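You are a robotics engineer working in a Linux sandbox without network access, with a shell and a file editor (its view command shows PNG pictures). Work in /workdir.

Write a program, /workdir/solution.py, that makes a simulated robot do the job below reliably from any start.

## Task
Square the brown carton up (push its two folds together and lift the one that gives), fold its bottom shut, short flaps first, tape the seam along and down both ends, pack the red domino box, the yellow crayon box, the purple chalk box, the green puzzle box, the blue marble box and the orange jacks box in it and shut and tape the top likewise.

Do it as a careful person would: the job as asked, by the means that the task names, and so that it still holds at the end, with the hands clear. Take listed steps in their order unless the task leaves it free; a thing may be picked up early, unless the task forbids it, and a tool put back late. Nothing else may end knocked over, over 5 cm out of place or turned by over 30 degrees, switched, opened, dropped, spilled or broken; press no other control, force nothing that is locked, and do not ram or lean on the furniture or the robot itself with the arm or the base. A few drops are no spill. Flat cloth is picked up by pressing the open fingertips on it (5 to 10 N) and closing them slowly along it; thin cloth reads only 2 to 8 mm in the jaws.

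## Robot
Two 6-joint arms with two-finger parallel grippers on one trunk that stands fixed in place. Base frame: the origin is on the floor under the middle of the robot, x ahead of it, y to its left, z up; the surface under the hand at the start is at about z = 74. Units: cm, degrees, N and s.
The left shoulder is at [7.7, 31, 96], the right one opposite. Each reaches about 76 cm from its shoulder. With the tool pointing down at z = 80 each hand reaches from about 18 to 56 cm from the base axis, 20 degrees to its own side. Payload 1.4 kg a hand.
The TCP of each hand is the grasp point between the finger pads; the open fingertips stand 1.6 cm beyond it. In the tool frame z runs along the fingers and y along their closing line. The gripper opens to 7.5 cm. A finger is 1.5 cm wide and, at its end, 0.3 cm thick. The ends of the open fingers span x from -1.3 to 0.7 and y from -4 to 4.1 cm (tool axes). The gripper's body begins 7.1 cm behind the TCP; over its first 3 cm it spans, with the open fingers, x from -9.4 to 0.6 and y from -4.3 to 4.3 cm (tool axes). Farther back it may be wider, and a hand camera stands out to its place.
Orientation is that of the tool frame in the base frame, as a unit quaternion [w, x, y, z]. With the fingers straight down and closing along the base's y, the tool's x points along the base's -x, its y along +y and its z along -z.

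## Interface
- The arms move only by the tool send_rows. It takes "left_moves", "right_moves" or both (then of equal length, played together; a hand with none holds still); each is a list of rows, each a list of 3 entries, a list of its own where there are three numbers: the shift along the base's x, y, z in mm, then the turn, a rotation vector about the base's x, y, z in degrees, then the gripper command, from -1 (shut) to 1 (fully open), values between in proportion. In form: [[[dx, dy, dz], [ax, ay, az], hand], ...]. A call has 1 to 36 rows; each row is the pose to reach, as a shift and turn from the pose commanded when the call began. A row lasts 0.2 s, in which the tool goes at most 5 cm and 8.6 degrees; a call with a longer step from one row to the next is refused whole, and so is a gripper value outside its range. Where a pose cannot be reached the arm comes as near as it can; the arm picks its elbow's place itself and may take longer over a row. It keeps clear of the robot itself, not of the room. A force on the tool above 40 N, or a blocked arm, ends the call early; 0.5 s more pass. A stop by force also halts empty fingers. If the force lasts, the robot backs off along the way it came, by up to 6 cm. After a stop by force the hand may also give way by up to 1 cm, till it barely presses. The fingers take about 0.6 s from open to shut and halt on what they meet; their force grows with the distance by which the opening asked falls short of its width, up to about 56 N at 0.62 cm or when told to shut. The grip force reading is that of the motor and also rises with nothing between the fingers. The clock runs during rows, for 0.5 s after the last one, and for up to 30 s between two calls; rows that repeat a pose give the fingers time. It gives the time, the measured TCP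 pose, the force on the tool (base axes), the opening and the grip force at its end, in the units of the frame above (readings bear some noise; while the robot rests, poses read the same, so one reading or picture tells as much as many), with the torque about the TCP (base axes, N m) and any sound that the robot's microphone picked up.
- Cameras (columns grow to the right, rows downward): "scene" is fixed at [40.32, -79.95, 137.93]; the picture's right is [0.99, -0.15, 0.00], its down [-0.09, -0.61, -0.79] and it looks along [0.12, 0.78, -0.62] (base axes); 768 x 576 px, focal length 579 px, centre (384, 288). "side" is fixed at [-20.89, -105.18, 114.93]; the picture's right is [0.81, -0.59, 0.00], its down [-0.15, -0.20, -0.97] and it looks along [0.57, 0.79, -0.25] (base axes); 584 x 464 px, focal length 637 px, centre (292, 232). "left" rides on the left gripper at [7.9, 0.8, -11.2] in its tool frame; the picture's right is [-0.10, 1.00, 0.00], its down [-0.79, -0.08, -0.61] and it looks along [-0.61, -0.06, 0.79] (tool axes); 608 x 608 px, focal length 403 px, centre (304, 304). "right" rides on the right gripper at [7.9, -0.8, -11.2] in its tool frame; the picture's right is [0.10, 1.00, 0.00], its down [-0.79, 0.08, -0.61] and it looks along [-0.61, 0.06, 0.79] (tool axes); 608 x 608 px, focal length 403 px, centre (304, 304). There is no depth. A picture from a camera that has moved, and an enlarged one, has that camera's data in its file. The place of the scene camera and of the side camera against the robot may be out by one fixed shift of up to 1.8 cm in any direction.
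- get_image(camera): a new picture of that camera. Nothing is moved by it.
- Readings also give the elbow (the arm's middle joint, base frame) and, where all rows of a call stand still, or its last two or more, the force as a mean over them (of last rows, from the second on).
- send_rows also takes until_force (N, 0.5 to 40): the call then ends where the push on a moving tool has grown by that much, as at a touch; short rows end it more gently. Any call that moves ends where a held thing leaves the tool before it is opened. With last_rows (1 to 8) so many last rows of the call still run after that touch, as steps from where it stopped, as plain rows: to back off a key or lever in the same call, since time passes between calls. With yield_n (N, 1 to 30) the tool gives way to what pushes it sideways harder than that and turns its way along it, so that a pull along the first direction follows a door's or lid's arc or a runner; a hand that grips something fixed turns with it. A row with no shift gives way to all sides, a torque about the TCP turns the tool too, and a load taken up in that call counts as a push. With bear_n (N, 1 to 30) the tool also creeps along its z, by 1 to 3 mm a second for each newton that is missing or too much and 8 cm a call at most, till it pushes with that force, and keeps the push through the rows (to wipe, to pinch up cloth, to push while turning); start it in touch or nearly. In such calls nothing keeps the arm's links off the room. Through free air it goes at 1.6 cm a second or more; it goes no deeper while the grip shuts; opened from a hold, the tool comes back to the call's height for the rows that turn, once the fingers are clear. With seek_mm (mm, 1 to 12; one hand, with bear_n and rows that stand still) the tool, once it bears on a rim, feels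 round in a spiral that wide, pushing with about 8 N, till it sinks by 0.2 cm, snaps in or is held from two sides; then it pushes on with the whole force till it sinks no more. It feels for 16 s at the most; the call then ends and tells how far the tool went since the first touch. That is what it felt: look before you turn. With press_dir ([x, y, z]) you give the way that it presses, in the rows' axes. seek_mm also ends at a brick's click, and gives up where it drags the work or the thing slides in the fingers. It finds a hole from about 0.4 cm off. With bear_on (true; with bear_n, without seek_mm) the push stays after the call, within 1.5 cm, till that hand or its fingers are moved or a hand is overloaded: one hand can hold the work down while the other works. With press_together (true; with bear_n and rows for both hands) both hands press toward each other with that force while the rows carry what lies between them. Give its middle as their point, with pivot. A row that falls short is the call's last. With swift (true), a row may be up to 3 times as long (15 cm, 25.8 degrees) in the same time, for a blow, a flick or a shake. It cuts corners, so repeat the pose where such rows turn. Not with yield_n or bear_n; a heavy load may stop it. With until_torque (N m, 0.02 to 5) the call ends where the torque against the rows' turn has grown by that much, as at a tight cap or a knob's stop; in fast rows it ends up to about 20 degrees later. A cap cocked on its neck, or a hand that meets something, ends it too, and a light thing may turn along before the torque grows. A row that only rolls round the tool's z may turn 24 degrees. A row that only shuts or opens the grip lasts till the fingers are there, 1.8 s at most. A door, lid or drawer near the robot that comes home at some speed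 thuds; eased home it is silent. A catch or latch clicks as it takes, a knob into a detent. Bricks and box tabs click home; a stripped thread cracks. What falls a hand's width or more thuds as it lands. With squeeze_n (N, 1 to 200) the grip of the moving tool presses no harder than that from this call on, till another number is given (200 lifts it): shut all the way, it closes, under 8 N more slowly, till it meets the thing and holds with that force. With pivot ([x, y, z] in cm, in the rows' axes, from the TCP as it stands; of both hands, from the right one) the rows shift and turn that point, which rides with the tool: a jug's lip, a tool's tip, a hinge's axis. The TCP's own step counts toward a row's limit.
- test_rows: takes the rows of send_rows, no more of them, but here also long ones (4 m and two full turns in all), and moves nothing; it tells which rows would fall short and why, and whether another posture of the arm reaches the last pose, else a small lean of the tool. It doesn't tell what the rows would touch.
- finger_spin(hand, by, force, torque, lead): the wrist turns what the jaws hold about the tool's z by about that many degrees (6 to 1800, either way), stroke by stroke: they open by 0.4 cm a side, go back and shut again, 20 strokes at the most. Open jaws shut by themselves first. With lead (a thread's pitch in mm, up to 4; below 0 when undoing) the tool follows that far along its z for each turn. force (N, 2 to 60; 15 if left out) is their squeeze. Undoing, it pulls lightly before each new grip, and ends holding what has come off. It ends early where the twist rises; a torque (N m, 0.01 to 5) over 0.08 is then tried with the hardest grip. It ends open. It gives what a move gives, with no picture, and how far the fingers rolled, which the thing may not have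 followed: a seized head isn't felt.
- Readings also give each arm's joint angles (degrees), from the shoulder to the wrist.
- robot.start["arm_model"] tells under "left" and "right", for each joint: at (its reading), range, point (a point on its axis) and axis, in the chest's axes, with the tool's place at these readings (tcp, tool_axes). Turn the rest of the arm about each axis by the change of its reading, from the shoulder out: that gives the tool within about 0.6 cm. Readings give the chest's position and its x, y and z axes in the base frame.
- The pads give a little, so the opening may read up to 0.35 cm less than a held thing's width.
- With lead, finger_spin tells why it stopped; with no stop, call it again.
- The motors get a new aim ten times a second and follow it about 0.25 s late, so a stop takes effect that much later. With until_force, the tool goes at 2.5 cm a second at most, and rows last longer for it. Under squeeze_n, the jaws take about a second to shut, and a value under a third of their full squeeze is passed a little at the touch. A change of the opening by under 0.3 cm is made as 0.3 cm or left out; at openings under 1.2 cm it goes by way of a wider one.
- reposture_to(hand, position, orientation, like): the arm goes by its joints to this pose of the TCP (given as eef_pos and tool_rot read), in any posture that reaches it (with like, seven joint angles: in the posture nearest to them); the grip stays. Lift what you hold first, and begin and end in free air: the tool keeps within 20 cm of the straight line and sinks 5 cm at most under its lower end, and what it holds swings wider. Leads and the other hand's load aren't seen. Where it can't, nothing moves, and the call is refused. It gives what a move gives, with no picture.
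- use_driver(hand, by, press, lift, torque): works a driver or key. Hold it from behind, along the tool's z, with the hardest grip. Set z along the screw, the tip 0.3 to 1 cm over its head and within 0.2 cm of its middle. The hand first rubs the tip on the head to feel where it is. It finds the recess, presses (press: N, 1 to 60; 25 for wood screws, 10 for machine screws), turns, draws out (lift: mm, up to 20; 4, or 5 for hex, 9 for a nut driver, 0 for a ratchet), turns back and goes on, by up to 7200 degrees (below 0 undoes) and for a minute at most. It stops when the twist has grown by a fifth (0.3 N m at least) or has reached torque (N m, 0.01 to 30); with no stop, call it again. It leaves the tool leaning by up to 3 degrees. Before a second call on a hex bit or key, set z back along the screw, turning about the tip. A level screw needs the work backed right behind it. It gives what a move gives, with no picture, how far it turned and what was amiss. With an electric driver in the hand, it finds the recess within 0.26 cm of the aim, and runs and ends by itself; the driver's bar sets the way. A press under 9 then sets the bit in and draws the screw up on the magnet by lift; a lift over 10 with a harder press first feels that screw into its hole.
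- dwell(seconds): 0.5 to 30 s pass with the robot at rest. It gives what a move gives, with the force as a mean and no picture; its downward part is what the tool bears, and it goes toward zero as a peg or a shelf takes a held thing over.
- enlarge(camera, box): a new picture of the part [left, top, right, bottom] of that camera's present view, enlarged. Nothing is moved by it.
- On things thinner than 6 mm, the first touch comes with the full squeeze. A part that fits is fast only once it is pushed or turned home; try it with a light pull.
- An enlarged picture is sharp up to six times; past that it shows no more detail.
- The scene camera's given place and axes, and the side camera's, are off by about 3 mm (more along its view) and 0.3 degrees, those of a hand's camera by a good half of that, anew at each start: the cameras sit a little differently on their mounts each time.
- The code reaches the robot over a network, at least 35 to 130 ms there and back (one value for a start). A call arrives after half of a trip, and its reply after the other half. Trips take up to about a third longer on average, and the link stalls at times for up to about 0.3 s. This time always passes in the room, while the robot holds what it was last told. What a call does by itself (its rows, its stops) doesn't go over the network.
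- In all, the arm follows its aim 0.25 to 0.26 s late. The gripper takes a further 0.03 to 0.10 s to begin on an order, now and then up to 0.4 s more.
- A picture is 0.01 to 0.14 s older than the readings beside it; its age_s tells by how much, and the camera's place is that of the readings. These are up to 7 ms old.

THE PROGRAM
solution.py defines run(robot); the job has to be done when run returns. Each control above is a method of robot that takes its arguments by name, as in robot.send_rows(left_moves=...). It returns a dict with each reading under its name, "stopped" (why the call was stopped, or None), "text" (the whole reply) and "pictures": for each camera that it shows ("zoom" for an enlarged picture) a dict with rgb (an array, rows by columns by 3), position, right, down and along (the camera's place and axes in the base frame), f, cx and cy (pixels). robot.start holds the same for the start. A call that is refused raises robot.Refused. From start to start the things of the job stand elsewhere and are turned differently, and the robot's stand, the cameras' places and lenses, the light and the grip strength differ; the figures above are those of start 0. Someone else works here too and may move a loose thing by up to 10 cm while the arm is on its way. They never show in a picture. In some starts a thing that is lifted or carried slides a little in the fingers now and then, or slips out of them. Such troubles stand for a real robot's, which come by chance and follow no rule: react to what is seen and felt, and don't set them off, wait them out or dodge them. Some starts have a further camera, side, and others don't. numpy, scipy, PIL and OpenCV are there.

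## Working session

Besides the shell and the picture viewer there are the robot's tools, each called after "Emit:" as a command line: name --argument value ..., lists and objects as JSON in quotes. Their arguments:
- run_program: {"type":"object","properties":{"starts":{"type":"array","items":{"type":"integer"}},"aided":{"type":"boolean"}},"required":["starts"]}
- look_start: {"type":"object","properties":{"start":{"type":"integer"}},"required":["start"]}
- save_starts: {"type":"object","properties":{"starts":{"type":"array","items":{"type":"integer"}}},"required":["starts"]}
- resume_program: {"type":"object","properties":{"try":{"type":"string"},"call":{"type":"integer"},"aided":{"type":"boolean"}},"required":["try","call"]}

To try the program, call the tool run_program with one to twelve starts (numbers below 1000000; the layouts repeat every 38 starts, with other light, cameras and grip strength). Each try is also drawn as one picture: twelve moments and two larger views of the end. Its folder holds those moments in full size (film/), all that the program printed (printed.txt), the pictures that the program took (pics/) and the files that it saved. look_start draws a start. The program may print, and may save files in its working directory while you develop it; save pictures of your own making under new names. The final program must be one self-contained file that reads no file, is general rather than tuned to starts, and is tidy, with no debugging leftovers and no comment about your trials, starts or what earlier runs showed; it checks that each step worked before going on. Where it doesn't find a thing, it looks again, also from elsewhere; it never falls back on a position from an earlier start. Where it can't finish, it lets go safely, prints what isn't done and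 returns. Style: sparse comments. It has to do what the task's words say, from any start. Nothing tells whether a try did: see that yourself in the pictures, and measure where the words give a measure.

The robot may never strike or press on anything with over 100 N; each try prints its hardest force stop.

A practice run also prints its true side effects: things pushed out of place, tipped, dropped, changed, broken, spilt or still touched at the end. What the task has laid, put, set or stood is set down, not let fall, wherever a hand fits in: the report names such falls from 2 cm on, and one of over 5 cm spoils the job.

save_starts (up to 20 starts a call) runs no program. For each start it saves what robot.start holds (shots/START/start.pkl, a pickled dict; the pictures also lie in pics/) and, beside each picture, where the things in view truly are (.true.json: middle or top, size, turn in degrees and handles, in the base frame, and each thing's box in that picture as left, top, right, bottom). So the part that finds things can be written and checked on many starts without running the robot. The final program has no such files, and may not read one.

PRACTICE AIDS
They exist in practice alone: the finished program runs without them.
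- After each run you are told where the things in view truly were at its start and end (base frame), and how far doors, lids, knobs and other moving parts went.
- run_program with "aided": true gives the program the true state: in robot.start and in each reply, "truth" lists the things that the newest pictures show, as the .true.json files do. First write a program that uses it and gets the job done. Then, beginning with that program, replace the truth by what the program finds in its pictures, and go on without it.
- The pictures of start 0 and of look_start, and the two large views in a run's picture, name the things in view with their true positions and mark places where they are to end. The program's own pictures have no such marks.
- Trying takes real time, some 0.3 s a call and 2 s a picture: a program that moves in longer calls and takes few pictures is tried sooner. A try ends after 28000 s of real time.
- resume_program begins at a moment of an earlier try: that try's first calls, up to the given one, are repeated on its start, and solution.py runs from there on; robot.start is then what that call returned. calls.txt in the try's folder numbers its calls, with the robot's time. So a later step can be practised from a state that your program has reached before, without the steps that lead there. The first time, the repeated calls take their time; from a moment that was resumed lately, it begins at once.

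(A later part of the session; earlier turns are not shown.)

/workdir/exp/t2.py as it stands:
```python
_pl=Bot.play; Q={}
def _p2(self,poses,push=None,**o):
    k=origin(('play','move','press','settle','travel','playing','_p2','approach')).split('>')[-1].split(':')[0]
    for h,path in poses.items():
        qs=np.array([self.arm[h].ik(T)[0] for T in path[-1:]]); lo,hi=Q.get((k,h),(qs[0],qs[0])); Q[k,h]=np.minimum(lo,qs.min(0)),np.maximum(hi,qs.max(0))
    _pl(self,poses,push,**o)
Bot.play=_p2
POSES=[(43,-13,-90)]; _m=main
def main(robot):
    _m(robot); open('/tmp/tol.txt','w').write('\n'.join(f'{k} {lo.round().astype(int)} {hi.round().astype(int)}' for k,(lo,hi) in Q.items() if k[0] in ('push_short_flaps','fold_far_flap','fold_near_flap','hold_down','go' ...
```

```bash
cd /workdir; cat src2/f_look.py; cat /tmp/t2.py; cat dev/V.py; cat exp/f3.py; cat exp/x1.py
```

```text
# ---------------------------------------------------------------- finding things

# the colour that gives a thing away, its height and the size of its patch
MARKS = {"carton": ("card", 0.5, 20), "gun": ("tape", 4, 8), **{c: (c, 0.7 * s[2], 4) for c, s in TOYS.items()}}
BENCH = np.array([(x, y, TABLE + 2) for x in (32, 44, 56) for y in range(-50, 40, 12)], float)


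class Lookout:
    """Knows where the things are."""

    def __init__(self, robot):
        self.bot = Bot(robot)
        self.things, self.held, self.table_views, self.zones = self.bot.obstacles, {}, [], []
        self.table = self.gun_home = None

    def where(self, name):
        return self.things[name][1]

    def corners(self, name):
        shape, T = self.things[name]
        return apply(T, shape.corners)

    def glance(self, hand, target, away=34.0, side=None, steep=65):
        """A view of the target from the hand's camera, or None if the arm cannot get one."""
        bot, arm, choices = self.bot, self.bot.arm[hand], []
        home = unit((arm.base - target) * (1, 1, 0) if side is None else side)
        for rise, bearing, far in product((75, 60, 45, 33), (0, 17, -17, 35, -35), (1, 1.3)):
            side = rot(Z, bearing) @ home
            T = watching(target, target + far * away * (side * cosd(rise) + Z * sind(rise)), side)
            q, margin = arm.ik(T)
            if margin > 5 and bot.room(hand, q) > 4:
                choices.append((abs(rise - steep) + abs(bearing) / 3 + 50 * far, T))
        if not choices:
            return None
        bot.travel(hand, min(choices, key=lambda c: c[0])[1])
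        return bot.view(hand)

    def patches(self, view, name):
        """Where the view shows the thing's colour, other than on what is known."""
        others = [(s, T) for n, (s, T) in self.things.items() if n in ("gun", "sign") and n != name]
        return [p for p in spots(view, *MARKS[name], 4) if all(s.clearance(apply(inv(T), p + 2 * Z)) >= 1 for s, T in others)
                and (name == "carton" or self.table is None or self.table.inset([p]) > (-4 if name in TOYS else -12))]

    def scan(self, view, name, shapes):
        """The best sighting of the thing among the patches of its colour, or None."""
        reach, found = 2 + MARKS[name][2] / 3, []
        view.cover(TRUNK, 0.5)
        for p, shape, yaw in product(self.patches(view, name), shapes, range(0, 180 if name in TOYS else 360, 90)):
            seen = locate([view], shape, placed(*p[:2], yaw), reach + 2 * (shape in FALLEN_GUNS), 45)
            if self.table is None and name == "carton":
                # the camera's height is not yet known well
                seen = Sighting([view], shape, seen.T, move=floated, doubt=(3, 3, 30, 0.3))
                seen.T[2, 3] = TABLE
            if seen.sure and (name != "gun" or seen.shown > 0.65):
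                found.append(seen)
        return max(found, key=lambda s: s.merit, default=None)

    def sweep(self, hands, near):
        """Views of the table: the scene camera's, then the hands', nearest first."""
        self.bot.stand_back(BENCH if near is None else near + 6 * np.vstack([np.eye(3), -np.eye(3)[:2]]))
        yield self.bot.view("scene", vec(46, 8, TABLE) if near is None else near, 32)
        yield self.bot.view("scene")
        targets = [(h, vec(x, y * self.bot.arm[h].side, TABLE)) for h in hands for y in (15, 55, 35, -5, 72) for x in (42, 62)]
        if near is not None:
            targets = [(hands[0], near)] + sorted(targets, key=lambda t: np.linalg.norm(t[1] - near))
        for hand, target in targets:
            self.bot.stand_back(target[None], [OTHER[hand]])
            view = self.bot.idle([hand]) and self.glance(hand, target)
            if view:
                yield view

    def search(self, name, shapes, hands=HANDS):
        near, tried = self.where(name)[:3, 3] if name in self.things else None, []
        self.bot.jaws(**{h: 0 for h in self.bot.idle() if h not in self.held}, rows=2)
        for view in self.sweep(hands, near):
            seen = self.scan(view, name, shapes)
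            for p in self.patches(view, name)[:2] if view.camera in HANDS else []:
                if not seen and all(np.linalg.norm(p - q) > 6 for q in tried):
                    tried.append(p)
                    closer = self.glance(view.camera, p + 4 * Z, 40)
                    seen = closer and self.scan(closer, name, shapes)
            if seen:
                self.things[name] = seen.shape, seen.T
                return
        raise Failure(f"the {name} is not to be found")

    def see_carton(self, shapes=None, guess=None, reach=1.5, turn=5.0, free=(), views=()):
        """Finds the carton near the guess, in the likeliest of these shapes. The free hands may go and look."""
        bot = self.bot
        shapes, guess = shapes or [self.things["carton"][0]], self.where("carton") if guess is None else guess
        middle = guess[:3, 3] + shapes[0].middle * Z
        bot.stand_back(apply(guess, shapes[0].corners[::3]), free)
        views = [bot.view("scene", middle, 21 + reach), *views]

        def best(reach, turn):
            return max((locate(views, shape, guess, reach, turn) for shape in shapes), key=lambda s: s.merit)

        seen = best(reach, turn)
        if not seen.sure or seen.share < 0.8 or seen.doubt > 0.15:
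            idle = [h for h in bot.idle() if all(v.camera != h for v in views)]
            views += filter(None, (self.glance(h, middle, 40) if h in free else bot.view(h) for h in idle))
            seen = best(reach, turn)
        if not seen.fair or seen.merit < 0.8:
            views[0] = bot.view("scene", middle, 36)
            near, far = best(reach, turn), best(14, 60)
            if far.fair and (not seen.fair or far.merit > near.merit + 0.1):
                seen = far
        expect(seen.fair, "the carton is not to be seen as it should be")
        self.things["carton"] = seen.shape, seen.T
        return views

    def calibrate(self):
        """Takes the flat carton as a target, to learn where the hands and the cameras truly are."""
        bot = self.bot

        def fit(view):
            view.cover(TRUNK, 0.5)
            spread = resect(view, FLAT, T, 2 if view.camera == "scene" else 6)
            view.shrink()
            return view, spread

        for _ in range(3):
            self.search("carton", [FLAT])
            bot.stand_back(self.corners("carton")[::3])
            T = self.where("carton")
            fits = [fit(bot.view("scene", T[:3, 3], 26))]
            sign = locate([bot.view("scene")], SIGN, pose(T[:3, 3] + 24 * X), 26, 45)
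            if sign.sure:
                self.things["sign"] = SIGN, sign.T
            for hand in HANDS:
                for U in viewpoints(bot, hand, T[:3, 3], 8):
                    bot.make_way(hand, U)
                    bot.travel(hand, U)
                    fits.append(fit(bot.view(hand)))
                bot.stand_back(self.corners("carton")[::3], [hand])
            fits.append(fit(bot.view("scene", T[:3, 3], 26)))
            views, fits = [v for v, _ in fits], [(v, cov) for v, cov in fits if cov is not None]
            expect(len(fits) > 3, "the cameras do not show the carton where it was found")
            T, misfit = adjust(bot, fits, T)
            good = [v.camera for (v, _), m in zip(fits, misfit) if m < 6]
            if good.count("scene") == 2 and min(good.count(h) for h in HANDS) >= 5:
                break
        else:
            raise Failure("the cameras and the arms do not agree")
        for h, arm in bot.arm.items():
            arm.goal, arm.turning = bot.read(h), bot.joints(h)
        for view in views:
            view.T = bot.lens(view)
        self.things["carton"], self.table_views = (FLAT, T), views[::2]

    def survey(self):
        bot = self.bot
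        bot.stand_back(BENCH)
        whole, close = bot.view("scene"), bot.view("scene", vec(48, 14, TABLE), 30)
        if "sign" in self.things:
            self.things["sign"] = SIGN, locate([whole], SIGN, self.where("sign"), 4, 4).T
        right = [v for v in (self.glance("right", vec(x, y, TABLE), 40) for x, y in ((58, -58), (38, -62))) if v]
        left = [v for v in (self.glance("left", vec(x, 20, TABLE), 40) for x in (54, 38)) if v]
        self.table = bot.table = Tabletop(self.table_views + [whole] + right + left)
        for name, views in [("gun", right + [whole])] + [(colour, [close, *left, whole]) for colour in TOYS]:
            shape = GUN if name == "gun" else toy(name, TOYS[name])
            seen = max(filter(None, (self.scan(v, name, [shape]) for v in views)), key=lambda s: s.evidence, default=None)
            if seen:
                self.things[name] = shape, seen.T
            else:
                self.search(name, [shape], HANDS[::-1] if name == "gun" else HANDS)
        self.gun_home = self.where("gun")
import sys,glob; sys.path.insert(0,'/workdir/dev')
from V import *
d='/workdir/runs/118_start6/'
vs=[kept(d+f) for f in ('s061_search_right.png','s064_search_right.png','s069_search_right.png','s060_search_right.png','s070_search_right.png','s062_search_right.png')]
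body=Shape(gun_parts(np.eye(4)),0.5)
R=rot(Z,125)@rot(X,180); T=pose(vec(45.1+.5,-60.9,76.7)-R@vec(-4,-.8,2.9),R)
s=Sighting(vs,body,T,(1.5,1,.8,.5,.3,.2),nudged,(2,2,2,10,10,10)); T=s.T; print(s.share,s.count,T.round(2),apply(T,(-4,-.8,2.9)))
pickle.dump(T,open('/tmp/gT.pk','wb'))
ims=[draw(v,[(body,T)],1.0) for v in vs[:3]]
g=np.stack(np.meshgrid(np.arange(-20,16,.06),np.arange(-12,8,.06),[0.0],indexing='xy'),-1)[:,:,0]
for v in vs[:3]:
    im=(v.sample(v.rgb,v.project(apply(T,g)))*255).astype('u1').copy()
    for x in range(-20,16,2): cv2.line(im,(int((x+20)/.06),0),(int((x+20)/.06),400),(255,255,255) if x%10==0 else (0,0,0),1)
    for y in range(-12,8,2): cv2.line(im,(0,int((y+12)/.06)),(700,int((y+12)/.06)),(255,255,255) if y%10==0 else (0,0,0),1)
    ims.append(im)
save('a',tile(ims,3))
import glob, pickle, json, os, sys, time
for _f in sorted(glob.glob('/workdir/src2/*.py')): exec(open(_f).read())
np.set_printoptions(precision=2, suppress=True, linewidth=200)
def save(name,im): cv2.imwrite('/workdir/pics/'+name+'.png',np.ascontiguousarray(im[...,::-1]))
def truths(s):
    T={}
    for f in glob.glob(f'/workdir/shots/{s}/pics/*.true.json'):
        d=json.load(open(f)); d=d if isinstance(d,list) else d.get('things',d)
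        for t in d: T.setdefault(t['name'],t)
    return T
def flat_true(T):
    ref={'left wall':(-3.5,0),'back wall':(15,0),'right wall':(18.5,0),'front bottom flap':(0,-8.4),'front top flap':(0,8.4),'back bottom flap':(15,-8.4),'back top flap':(15,8.4),'left bottom flap':(-3.5,-8),'left top flap':(-3.5,8),'right bottom flap':(18.5,-8),'right top flap':(18.5,8)}
    A=np.array([v for k,v in ref.items() if 'brown carton '+k in T]); B=np.array([T['brown carton '+k]['centre'][:2] for k in ref if 'brown carton '+k in T])
    a,b=A-A.mean(0),B-B.mean(0); yaw=atand((a[:,0]*b[:,1]-a[:,1]*b[:,0]).sum(),(a*b).sum()); R=rot(Z,yaw)
    return pose((*(B.mean(0)-R[:2,:2]@A.mean(0)),74),R)@pose((7.5,0,0))
class Fake:
    def __init__(self,start): self.start=start
def startbot(s): return Bot(Fake(pickle.load(open(f'/workdir/shots/{s}/start.pkl','rb'))))
def load(f):
    d=pickle.load(open(f[:-4]+'.pkl','rb')); p=d['pic']; p['rgb']=cv2.imread(f)[...,::-1].copy(); d['T']={t['name']:t for t in d.get('truth') or []}
    return p,d
def loadview(b,f):
    p,d=load(f); b.last=d['last']; v=b.view(f[:-4].split('_')[-1],picture=p); v.truth=d['T']; return v
def draw(v,items,k=1.0,mask=True,crop=None):
    im=cv2.resize((v.rgb*255*(.55+.45*v.free[...,None] if mask else 1)).astype('u1'),None,fx=k,fy=k,interpolation=cv2.INTER_CUBIC); allp=[]
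    for sh,T in items:
        p,al,ac,out,_=sh.seen_from(apply(inv(T),v.T[:3,3])); allp.append(v.project(apply(T,p))*k)
        for a,b,o in zip(v.project(apply(T,p-.15*al))*k-.5,v.project(apply(T,p+.15*al))*k-.5,out):
            if np.abs(a).max()<5000 and np.abs(b).max()<5000: cv2.line(im,tuple((a*8).round().astype(int).tolist()),tuple((b*8).round().astype(int).tolist()),(255,0,255) if o else (0,255,0),1,cv2.LINE_AA,3)
    if crop:
        P=np.vstack(allp); lo=np.maximum(P.min(0)-crop,0).astype(int); hi=np.maximum((P.max(0)+crop).astype(int),lo+5); im=im[lo[1]:hi[1],lo[0]:hi[0]]
    return im
def tile(ims,cols,w=None):
    if w: ims=[cv2.resize(i,None,fx=w/max(i.shape[:2]),fy=w/max(i.shape[:2]),interpolation=cv2.INTER_AREA) for i in ims if i.size]
    H=max(i.shape[0] for i in ims); W=max(i.shape[1] for i in ims); ims=[np.pad(i,((0,H-i.shape[0]),(0,W-i.shape[1]),(0,0))) for i in ims]; ims+=[ims[0]*0]*(-len(ims)%cols)
    return np.vstack([np.hstack(ims[i:i+cols]) for i in range(0,len(ims),cols)])
def calibrated(s):
    b=startbot(s); a,b.scene_error,b.G=pickle.load(open(f'/tmp/cal{s}.pkl','rb'))
    for h in a: b.arm[h].offset,b.arm[h].shift,b.arm[h].mount=a[h]
    return b
def jsonview(b,f,h,w=7.5):
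    p=json.load(open(f[:-4]+'.json')); p['rgb']=cv2.imread(f)[...,::-1].copy()
    if h in HANDS:
        st=b.robot.start; b.last=st; M=inv(b.reported(h))@camera_pose(st['pictures'][h]); T=camera_pose(p)@inv(M); x,y,z,ww=Rotation.from_matrix(T[:3,:3]).as_quat()
        b.last={**st,h+'_eef_pos':T[:3,3],h+'_tool_rot':[ww,x,y,z],h+'_gripper_width':w}
    return b.view(h,picture=p)
def fitted(s):
    b=startbot(s); v=b.view('scene',picture=b.last['pictures']['scene']); v.T=pickle.load(open('/tmp/scenefits.pkl','rb'))[s]; return b,v
class _U(pickle.Unpickler):
    def persistent_load(self, k): return None if k=='robot' else globals().get(k) or globals()['Lookout']
def kept(f):
    d=_U(open(f[:-4]+'.pk','rb')).load(); rgb=cv2.imread(f)[...,::-1].copy(); v=View(dict(rgb=rgb,f=d['f'],cx=d['c'][0],cy=d['c'][1]),d['T'])
    v.free=np.unpackbits(d['free'])[:rgb[...,0].size].reshape(rgb.shape[:2]).astype('f4'); v.develop(np.ones(3) if d['gains'] is None else d['gains']); v.things,v.truth,v.camera=d['things'],d['truth'],d['camera']; return v
def ck(name): return _U(open('/workdir/runs/'+name+'.ck','rb')).load()[2]
NAMES=['cal','survey','room','square','stand','half','turned','taped','upright',*TOYS,'half2','turned2','taped2','end']
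def main(robot):
    j=begin(robot,FROM); FROM and upgrade(j); steps=dict(zip(NAMES,j.steps())); name=FROM and FROM.split('/')[1]
    if FROM: j.held={h:(*t,None,5.5)[:4] for h,t in j.held.items()}; sh=j.things['carton'][0]; j.things['carton']=(UPRIGHT if sh.roll==90 and name in ('upright','back',*TOYS) else sh),j.where('carton'); sh.__dict__.setdefault('flaps',(0,0,0))
    for name in NAMES[NAMES.index({'back':'orange'}.get(name,name))+1 if FROM else 0:NAMES.index(TO)+1]:
        j.persist(steps[name][1])
        if name in ('survey','room','end'): report(j)
        if name in TOYS: toys(j,name)
        if name=='room': log('  spot',j.spot)
        checkpoint(j,name)
    if TO=='end': j.leave(); log('DONE')
def main(robot):
    j=upgrade(begin(robot,FROM)); b=j.bot; resync(j,201)
    j.things['carton']=carton(-90),placed(43.1,-10.9,-94)
    watch2('carry_sleeve',r=24,parts=6)
    j.true_up(); checkpoint(j,'stand'); j.flap_states=FLAP_STATES[:3]
    j.fold_short_flaps(120)
```

```bash
cd /workdir; cat src2/d_bot.py
```

```text
# ---------------------------------------------------------------- motion

FINGER = np.array([(0.7, 0, 1.6), (-1.3, 0, 1.6), (0.7, 0.3, 1.6), (-1.3, 0.3, 1.6), (0.7, 0, -0.5), (-3.2, 0, -0.5),
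                   (-1, 1.0, -0.5), (0.7, 0, -3), (-5.6, 0, -3), (-1.5, 2.0, -3), (0.7, 0, -6.5), (-8.8, 0, -6.5),
                   (-0.5, 3.3, -6.5), (-4, 3.5, -6.5)])
PALM = np.array([(x, y, z) for x in (-9.4, -4.4, 0.6) for y in (-4.5, 0, 4.5) for z in (-7.1, -11)])
LENS, SIGHT = vec(7.9, 0, -11.2), unit(vec(-0.61, 0, 0.79))
FINGER_EDGES = [(0, 4), (4, 7), (7, 10), (1, 5), (5, 8), (8, 11), (2, 6), (3, 6), (6, 9), (9, 12), (9, 13), (13, 11)]
MOST_LEAD = 9.9
TRUNK_FRONT, TRUNK_TOP = 18.0, 87.0
TRUNK = np.array(list(product((-8, TRUNK_FRONT), (-40, 40), (80, TRUNK_TOP))))


@lru_cache(maxsize=None)
def outline(opening):
    """Points strewn over the hand, in the tool's frame."""
    finger = np.vstack([np.linspace(FINGER[i], FINGER[j], 4) for i, j in FINGER_EDGES]) + (0, opening / 2, 0)
    camera = LENS + 1.6 * np.vstack([np.eye(3), -np.eye(3)])
    neck = [(-4.4 + 3.8 * cosd(a), 3.8 * sind(a), z) for a in range(0, 360, 45) for z in (-14, -18)]
    return np.vstack([finger, finger * (1, -1, 1), PALM, camera, np.linspace(LENS, (1, 0, -12), 4), neck])


class Arm(Linkage):
    """What one arm is meant to do, and the command that makes its soft joints do it."""

    def __init__(self, hand):
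        super().__init__(hand)
        self.name, self.nominal, self.mount = hand, Linkage(hand), np.zeros(6)
        self.goal = self.sent = self.turning = None
        self.adrift = False
        self.opening, self.push, self.way, self.trim = 7.5, np.zeros(3), np.zeros(6), np.zeros(6)
        self.lag = np.array([-STICTION, STICTION])
        self.carry()

    def carry(self, shape=None, grip=np.eye(4), weight=0.0, tip=FINGERTIP):
        """What the hand holds, the tool's pose in that thing's frame, its weight and the tool's point that counts."""
        self.load = apply(inv(grip), shape.rows[::3, 0]) if shape else np.zeros((0, 3))
        self.grip, self.weight, self.tip = grip, weight, tip

    def strength(self, T, push):
        """The share of this push that the arm can give before it counts as blocked."""
        q = self.ik(T)[0]
        return min(1.0, MOST_LEAD / (gap(self.fk(q + self.give(q, push, self.tip)), self.fk(q))[0] + 1e-6))

    def command(self, T, push):
        q, push = self.ik(T)[0], push * self.strength(T, push)
        moved = np.abs(q - self.turning) > 0.15
        self.way = np.where(moved, np.sign(q - self.turning), self.way)
        self.turning = np.where(moved, q, self.turning)
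        lead = self.give(q, push, self.tip)
        if self.weight:
            lead += self.give(q, Z * self.weight, apply(inv(self.grip), 2.5 * Z))
        q = np.clip(q + lead + self.trim + np.where(self.way > 0, self.lag[1], self.lag[0]), Q_LOW, Q_HIGH)
        q[2] = max(q[2], FORE_BEND + 6)
        return self.nominal.fk(q)

    def learn(self, before, now):
        """Notes by how much each joint has stopped short of its command, after a move through free air."""
        short = np.clip(self.nominal.ik(self.sent)[0] - now, -2.5, 2.5)
        for side, sign in enumerate((-1, 1)):
            telling = (self.way == sign) & ((now - before) * sign > 2)
            self.lag[side] += 0.35 * telling * (short - self.lag[side])

    def pieces(self, q, opening):
        """The arm as convex pieces, each of points and a radius."""
        shoulder, elbow, pitch, wrist, T = self.chain(q)
        fingers = [(apply(T, (FINGER + (0, opening / 2, 0)) * (1, s, 1)), 0.0) for s in (-1, 1)]
        links = ((apply(T, (-4.4, 0, -12)), wrist, 3.8, 2), (wrist, pitch, 4.6, 3), (pitch, elbow, 3.8, 6),
                 (elbow, shoulder, 4.3, 6), (apply(T, LENS), apply(T, (1, 0, -13)), 1.6, 3))
        return fingers + [(apply(T, PALM), 0.0)] + [(np.linspace(a, b, n), r) for a, b, r, n in links]

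    def from_trunk(self, q):
        balls = self.balls(q)
        balls = balls[np.linalg.norm(balls[:, :3] - self.base, axis=1) > 12]
        off = balls[:, [0, 2]] - (TRUNK_FRONT, TRUNK_TOP)
        return (np.linalg.norm(off.clip(0), axis=1) + off.max(1).clip(None, 0) - balls[:, 3] / 2).min()

    def balls(self, q, opening=None):
        pieces = self.pieces(q, self.opening if opening is None else opening) + [(apply(self.fk(q), self.load), 0.0)]
        return np.vstack([np.column_stack([pts, np.full(len(pts), r)]) for pts, r in pieces])


def distance(balls, others):
    return (np.linalg.norm(balls[:, None, :3] - others[:, :3], axis=2) - balls[:, 3:] - others[:, 3]).min()


class Bot:
    """Moves the hands through poses given in the base frame, and takes pictures."""

    def __init__(self, robot):
        self.robot, self.last, self.heard = robot, robot.start, ""
        self.arm = {h: Arm(h) for h in HANDS}
        self.scene, self.scene_error = robot.start["pictures"]["scene"], np.zeros(6)
        self.obstacles, self.gains, self.table = {}, {}, None
        for h, arm in self.arm.items():
            arm.opening, arm.turning = self.width(h), self.joints(h)
            arm.sent, arm.goal = self.reported(h), self.read(h)

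    def reported(self, hand):
        w, x, y, z = self.last[hand + "_tool_rot"]
        return pose(self.last[hand + "_eef_pos"], Rotation.from_quat([x, y, z, w]).as_matrix())

    def joints(self, hand):
        return self.arm[hand].nominal.ik(self.reported(hand))[0]

    def read(self, hand):
        return self.arm[hand].fk(self.joints(hand))

    def goal(self, hand):
        return self.arm[hand].goal

    def width(self, hand):
        return float(self.last[hand + "_gripper_width"])

    def tip(self, hand):
        return apply(self.read(hand), self.arm[hand].tip)

    def miss(self, hand):
        return self.tip(hand) - apply(self.goal(hand), self.arm[hand].tip)

    def idle(self, hands=HANDS):
        return [h for h in hands if not np.any(self.arm[h].push)]

    def cramped(self, hand, T):
        """Whether this command takes the arm close to the trunk or to the other arm."""
        return self.room(hand, self.arm[hand].nominal.ik(T)[0], but=("table", *self.obstacles)) < 1.5

    def send(self, rows, opening=None, **options):
        """Sends commands as they are, splitting long steps. Returns the reason if they were cut short."""
        rows = {h: [self.arm[h].sent] + r for h, r in rows.items()}
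        fine = {h: [] for h in rows}
        for i in range(1, len(next(iter(rows.values())))):
            steps = np.array([gap(r[i - 1], r[i]) for r in rows.values()]) / (4.9, 8.4)
            n = max(1, int(np.ceil(steps.max())))
            for h, r in rows.items():
                fine[h] += [blend(r[i - 1], r[i], (k + 1) / n) for k in range(n)]
        count, grips = len(next(iter(fine.values()))), {}
        for h in fine:
            arm = self.arm[h]
            old, arm.opening = arm.opening, (opening or {}).get(h, arm.opening)
            grips[h] = np.clip(2 * np.linspace(old, arm.opening, count + 1)[1:] / 7.5 - 1, -1, 1)
        for first in range(0, count, 36):
            moves = {}
            for h, r in fine.items():
                arm = self.arm[h]
                moves[h + "_moves"] = [[(10 * (T[:3, 3] - arm.sent[:3, 3])).tolist(),
                                        to_rotvec(T[:3, :3] @ arm.sent[:3, :3].T).tolist(), float(grip)]
                                       for T, grip in zip(r[first:first + 36], grips[h][first:])]
            try:
                if any(self.cramped(h, T) for h, r in fine.items() for T in r[first:first + 36][::-2]):
                    verdict = self.robot.test_rows(**moves)["text"]
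                    expect("fall short" not in verdict, verdict)
                self.last = self.robot.send_rows(**moves, **options)
            except self.robot.Refused as refusal:
                raise Failure(f"a move was refused: {refusal}")
            for h, r in fine.items():
                self.arm[h].sent = r[first:first + 36][-1]
            self.heard += "".join(line for line in self.last["text"].splitlines() if line.startswith("heard"))
            why = self.last["stopped"] or "; ".join(str(v) for k, v in self.last.items() if "out of reach" in k)
            if why and not self.resume(why, min(36, count - first)):
                halted, meant = HANDS if self.last["stopped"] else list(fine), {h: self.arm[h].sent for h in HANDS}
                for h in halted:
                    lag = 0 if self.last["stopped"] else np.where(self.arm[h].way > 0, *self.arm[h].lag[::-1])
                    self.arm[h].sent, self.arm[h].adrift = self.arm[h].nominal.fk(self.joints(h) + lag), True
                # a pinched flap that turns on its crease is reported as lost, though the jaws still have it
                lost = re.search(r"row (\d+) \((\w+) hand\).*left the tool", why)
                if lost and not self.arm[lost[2]].weight and self.width(lost[2]) > 0.1:
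                    done = min(first + int(lost[1]), count - 1)
                    return self.send({h: fine.get(h, [meant[h]] * count)[done:] for h in HANDS}, **options)
                for h in halted:
                    self.arm[h].goal, self.arm[h].push, self.arm[h].trim = self.read(h), np.zeros(3), np.zeros(6)
                return why
        return None

    def resume(self, why, rows):
        """A soft wrist that ends a call under a light load passes for blocked; then the commands are given anew."""
        blocked = re.search(rf"row {rows} \((\w+) hand\): the arm was blocked", why)
        arm = blocked and self.arm[blocked[1]]
        if not arm or not (arm.weight or np.any(arm.push)) or np.linalg.norm(self.miss(arm.name)) > 4.5:
            return False
        for hand in (OTHER[arm.name], arm.name):
            self.anchor(hand)
        return not any(arm.adrift for arm in self.arm.values())

    def anchor(self, hand):
        """After the robot has changed a command by itself: sets it to the one that is on record here."""
        arm = self.arm[hand]
        arm.adrift, (x, y, z, w) = True, Rotation.from_matrix(arm.sent[:3, :3]).as_quat()
        with suppress(self.robot.Refused):
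            self.last = self.robot.reposture_to(hand=hand, position=arm.sent[:3, 3].tolist(), orientation=[w, x, y, z],
                                                like=self.last[hand + "_joint angles"])
            arm.adrift = bool(self.last["stopped"])

    def press_together(self, force, rows):
        """For a moment, presses the shut hands toward each other harder than commands alone can."""
        still = [[[0, 0, 0], [0, 0, 0], -1]] * rows
        self.last = self.robot.send_rows(left_moves=still, right_moves=still, bear_n=force, press_together=True)
        for hand in HANDS:
            self.anchor(hand)

    def play(self, poses, push=None, **options):
        """One row for each pose; a hand's push changes evenly to the new one on the way."""
        poses = {**{h: [self.goal(h)] for h in push or {}}, **poses}
        count, rows = max(len(p) for p in poses.values()), {}
        for h, path in poses.items():
            arm = self.arm[h]
            old, new = arm.push, np.asarray((push or {}).get(h, arm.push), float)
            rows[h] = [arm.command(path[min(i, len(path) - 1)], old + (new - old) * (i + 1) / count)
                       for i in range(count)]
            arm.goal, arm.push = path[-1], new
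        why = self.send(rows, **options)
        if why:
            raise Failure(why)

    def move(self, step=2.5, turn=6.0, rows=1, **ways):
        """Straight lines through each hand's waypoints; the hands pass their waypoints together."""
        options = {k: ways.pop(k) for k in list(ways) if k not in HANDS}
        ways = {h: [self.goal(h)] + (w if isinstance(w, list) else [w]) for h, w in ways.items()}
        poses = {h: [] for h in ways}
        for i in range(1, max(len(w) for w in ways.values())):
            ends = {h: (w[min(i - 1, len(w) - 1)], w[min(i, len(w) - 1)]) for h, w in ways.items()}
            n = max(max(gap(*e)[0] / step, gap(*e)[1] / turn) for e in ends.values())
            n = max(rows, int(np.ceil(n - 1e-6)))
            for h, e in ends.items():
                poses[h] += [self.arm[h].eased(blend(*e, (k + 1) / n), self.arm[h].tip) for k in range(n)]
        if not options and self.idle(poses) == list(poses):
            poses = {h: path + path[-1:] * 2 for h, path in poses.items()}
        self.play(poses, **options)

    def press(self, rows=4, **forces):
        self.play({h: [self.goal(h)] * rows for h in forces}, forces)

    def settle(self, *hands, within=0.2, tries=3):
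        """In free air: trims the commands until the tips are where they are meant to be."""
        for _ in range(tries):
            off = [h for h in hands if np.linalg.norm(self.miss(h)) > within]
            if not off:
                break
            for h in off:
                arm = self.arm[h]
                error = arm.ik(arm.goal)[0] - self.joints(h)
                error[np.abs(error) < 0.2 * STICTION + 0.05] = 0
                reverse = error * arm.way < 0
                arm.trim = np.clip(arm.trim + np.where(reverse, 0.3, 0.9) * error, -2.5, 2.5)
                arm.way = np.where(error != 0, np.sign(error), arm.way)
            self.play({h: [self.goal(h)] * 2 for h in off})

    def creep(self, hand, path):
        """In free air, pose by pose: what the joints fall short by at each is added to the next command."""
        arm = self.arm[hand]
        for T in path:
            self.move(**{hand: T}, step=1.4, turn=3.5)
            if np.linalg.norm(self.miss(hand)) < 2.5:
                arm.trim = np.clip(arm.trim + 0.75 * (arm.ik(arm.goal)[0] - self.joints(hand)), -3, 3)

    def back_off(self, hand):
        """Takes the hand away from what it is close to."""
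        arm = self.arm[hand]
        for way in (3.2 * Z - 2.5 * arm.goal[:3, 2], 5 * Z, 5 * Z + 2 * X, 4 * Z + 4 * X):
            arm.goal = self.read(hand)
            if self.room(hand, self.joints(hand)) > 2:
                return
            with suppress(Failure):
                return self.move(**{hand: shifted(arm.goal, way)}, step=1.2)

    def jaws(self, rows=4, squeeze=None, **widths):
        """Sets the openings, in cm."""
        for h, w in widths.items():
            self.arm[h].opening = w
        options = {} if squeeze is None else {"squeeze_n": squeeze}
        if widths:
            self.send({h: [self.arm[h].sent] * rows for h in widths}, **options)

    def room(self, hand, q, opening=None, but=()):
        """How far the arm, at these joint angles, keeps from all else, and its load from the table's edge."""
        arm, other = self.arm[hand], self.arm[OTHER[hand]]
        balls = arm.balls(q, opening)
        gaps = [distance(balls, other.balls(other.ik(other.goal)[0])) - 4.5, arm.from_trunk(q)]
        gaps += [(shape.clearance(apply(inv(T), balls[:, :3])) - balls[:, 3]).min()
                 for name, (shape, T) in self.obstacles.items() if name not in but]
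        if "table" not in but:
            gaps.append((balls[:, 2] - balls[:, 3]).min() - TABLE - 3)
            if arm.weight:
                gaps.append(self.table.inset([(arm.fk(q) @ inv(arm.grip))[:3, 3]]) - 3)
        return min(gaps)

    def route(self, hand, stations, step):
        arm, path = self.arm[hand], [stations[0]]
        for a, b in zip(stations, stations[1:]):
            probe = [arm.fk(a + (b - a) * t) for t in np.linspace(0, 1, 5)]
            n = 4 * max(max(gap(A, B)[0] / step, gap(A, B)[1] / (2 * step)) for A, B in zip(probe, probe[1:]))
            path += list(np.linspace(a, b, int(np.ceil(n)) + 1)[1:])
        return path

    def travel(self, hand, goal, step=3.5):
        """Goes by the joints, over or round whatever is in the way."""
        arm = self.arm[hand]
        ends = [self.goal(hand), arm.eased(goal, arm.tip)]
        if arm.margin(ends[1]) < -1:
            raise Failure(f"the {hand} hand cannot reach {goal[:3, 3].round()}")
        qs = [arm.ik(T)[0] for T in ends]
        tight = [min(self.room(hand, q), 2.5) - 0.3 for q in qs]

        def aside(T, up, back, out=0):
            U = shifted(T, up * Z + back * unit((arm.base - T[:3, 3]) * (1, 1, 0)) + out * arm.side * Y)
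            return arm.ik(arm.eased(U, arm.tip))[0]

        def slack(path, floor):
            least = np.inf
            for i, q in enumerate(path):
                wanted = min(2.5, tight[0] + 0.5 * i, tight[1] + 0.5 * (len(path) - 1 - i))
                least = min(least, self.room(hand, q) - wanted)
                if least < floor:
                    break
            return least

        detours = [(0, 0), (5, 0), (10, 0), (16, 2), (3, 9), (11, 10), (20, 10), (8, 18), (3, 2, 16)]
        best = (-np.inf, None)
        for first, second in sorted(((a, b) for a in detours for b in detours), key=lambda p: sum(p[0] + p[1])):
            vias = [aside(T, *d) for T, d in zip(ends, (first, second)) if any(d)]
            if all((q > Q_LOW).all() and (q < Q_HIGH).all() for q in vias):
                path = self.route(hand, [qs[0], *vias, qs[1]], step)
                best = max(best, (slack(path, best[0]), path), key=lambda b: b[0])
                if best[0] >= 0:
                    break
        if best[0] < -2:
            raise Failure(f"the {hand} hand finds no free way to {goal[:3, 3].round()}")
        if arm.adrift:
            self.anchor(hand)
        arm.trim = np.zeros(6)
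        self.play({hand: [arm.fk(q) for q in best[1][1:]] + [ends[1]] * 3})
        if not arm.weight and not arm.adrift:
            arm.learn(best[1][max(-5, -len(best[1]))], self.joints(hand))

    def veil(self, hand, q, points):
        """The share of the points that the arm, at these joint angles, hides from the scene camera."""
        balls, eye = self.arm[hand].balls(q), np.asarray(self.scene["position"])
        rays = (points - eye) / np.linalg.norm(points - eye, axis=1, keepdims=True)
        off = np.linalg.norm(np.cross(balls[:, None, :3] - eye, rays), axis=2)
        return (off < 1.25 * balls[:, 3:] + 2.5).any(0).mean()

    def rests(self, hand):
        """Joint angles at which the hand is up and out of the way."""
        arm = self.arm[hand]
        turns = [rot(Z, arm.side * azimuth) for azimuth in range(-30, 76, 15)]
        poses = [pose(arm.base + R @ vec(r, 0, 6), R @ aim(leaning(X, 10), -X)) for R in turns for r in (19, 28)]
        return [q for q, _ in map(arm.ik, poses) if self.room(hand, q) > 5]

    def stand_back(self, points, hands=HANDS):
        """Takes the hands up and out of the scene camera's way to the points."""
        for h in self.idle(hands):
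            arm = self.arm[h]
            now = arm.ik(arm.goal)[0]
            choices = [now] * int(self.room(h, now) > 3) + self.rests(h)
            if choices:
                q = min(choices, key=lambda q: self.veil(h, q, points) + 0.002 * gap(arm.fk(q), arm.goal)[0])
                if q is not now:
                    self.travel(h, arm.fk(q))

    def make_way(self, hand, *poses):
        """Takes the other arm back if it is near the hand's way through these poses."""
        arm, other = self.arm[hand], self.arm[OTHER[hand]]
        stations = [arm.ik(arm.eased(T, arm.tip))[0] for T in (arm.goal, *poses)]
        way = np.vstack([arm.balls(a + t * (b - a)) for a, b in zip(stations, stations[1:]) for t in (0.5, 0.75, 1)])
        if self.idle([other.name]) and distance(way, other.balls(other.ik(other.goal)[0])) < 7.5:
            rest = max(self.rests(other.name), default=None,
                       key=lambda q: min(12, distance(way, other.balls(q))) - 0.02 * gap(other.fk(q), other.goal)[0])
            if rest is not None:
                self.travel(other.name, other.fk(rest))

    def picture(self, camera, around=None, radius=0.0):
        """A new picture; of the scene camera, enlarged about a point."""
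        if camera in HANDS:
            self.last = self.robot.dwell(seconds=0.5)
        if around is None or camera != "scene":
            return self.robot.get_image(camera=camera)["pictures"][camera]
        whole = View(self.scene, camera_pose(self.scene))
        height, width = whole.free.shape
        half = np.array([4 / 3, 1]) * whole.f * radius / np.linalg.norm(around - whole.T[:3, 3])
        half *= min(1.0, width / 2 / half[0], height / 2 / half[1])
        middle = np.clip(whole.project(around), half, (width, height) - half)
        box = [int(c) for c in (*(middle - half), *(middle + half))]
        return self.robot.enlarge(camera=camera, box=box)["pictures"]["zoom"]

    def lens(self, view):
        """The true pose of a view's camera, as far as the errors of the robot are known."""
        if view.camera not in HANDS:
            return nudged(view.given, self.scene_error)
        arm = self.arm[view.camera]
        return nudged(arm.fk(view.joints) @ inv(arm.nominal.fk(view.joints)) @ view.given, arm.mount)

    def view(self, camera, around=None, radius=0.0, picture=None):
        picture = picture or self.picture(camera, around, radius)
        view = View(picture, camera_pose(picture))
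        view.camera, view.given = camera, view.T
        view.joints = self.joints(camera) if camera in HANDS else None
        view.T = self.lens(view)
        for h, arm in self.arm.items():
            pieces = arm.pieces(self.joints(h), self.width(h))
            for pts, radius in pieces[:3] if h == camera else pieces:
                view.cover(pts, 1.25 * radius + (0.6 if h == camera else 1.2))
        if self.gains.get(camera) is None:
            self.gains[camera] = view.cast()
        view.develop(np.ones(3) if self.gains[camera] is None else self.gains[camera])
        return view


def camera_pose(picture):
    left, _, right = np.linalg.svd(np.column_stack([picture[k] for k in ("right", "down", "along")]).astype(float))
    return pose(picture["position"], left @ right)


def watching(target, eye, side):
    """The tool's pose with its camera at the eye and the target in the free upper half of the picture."""
    sight = rot(Y, 14) @ SIGHT
    return reaching(eye, aim(np.asarray(target) - eye, side) @ aim(sight, X).T, LENS)
```

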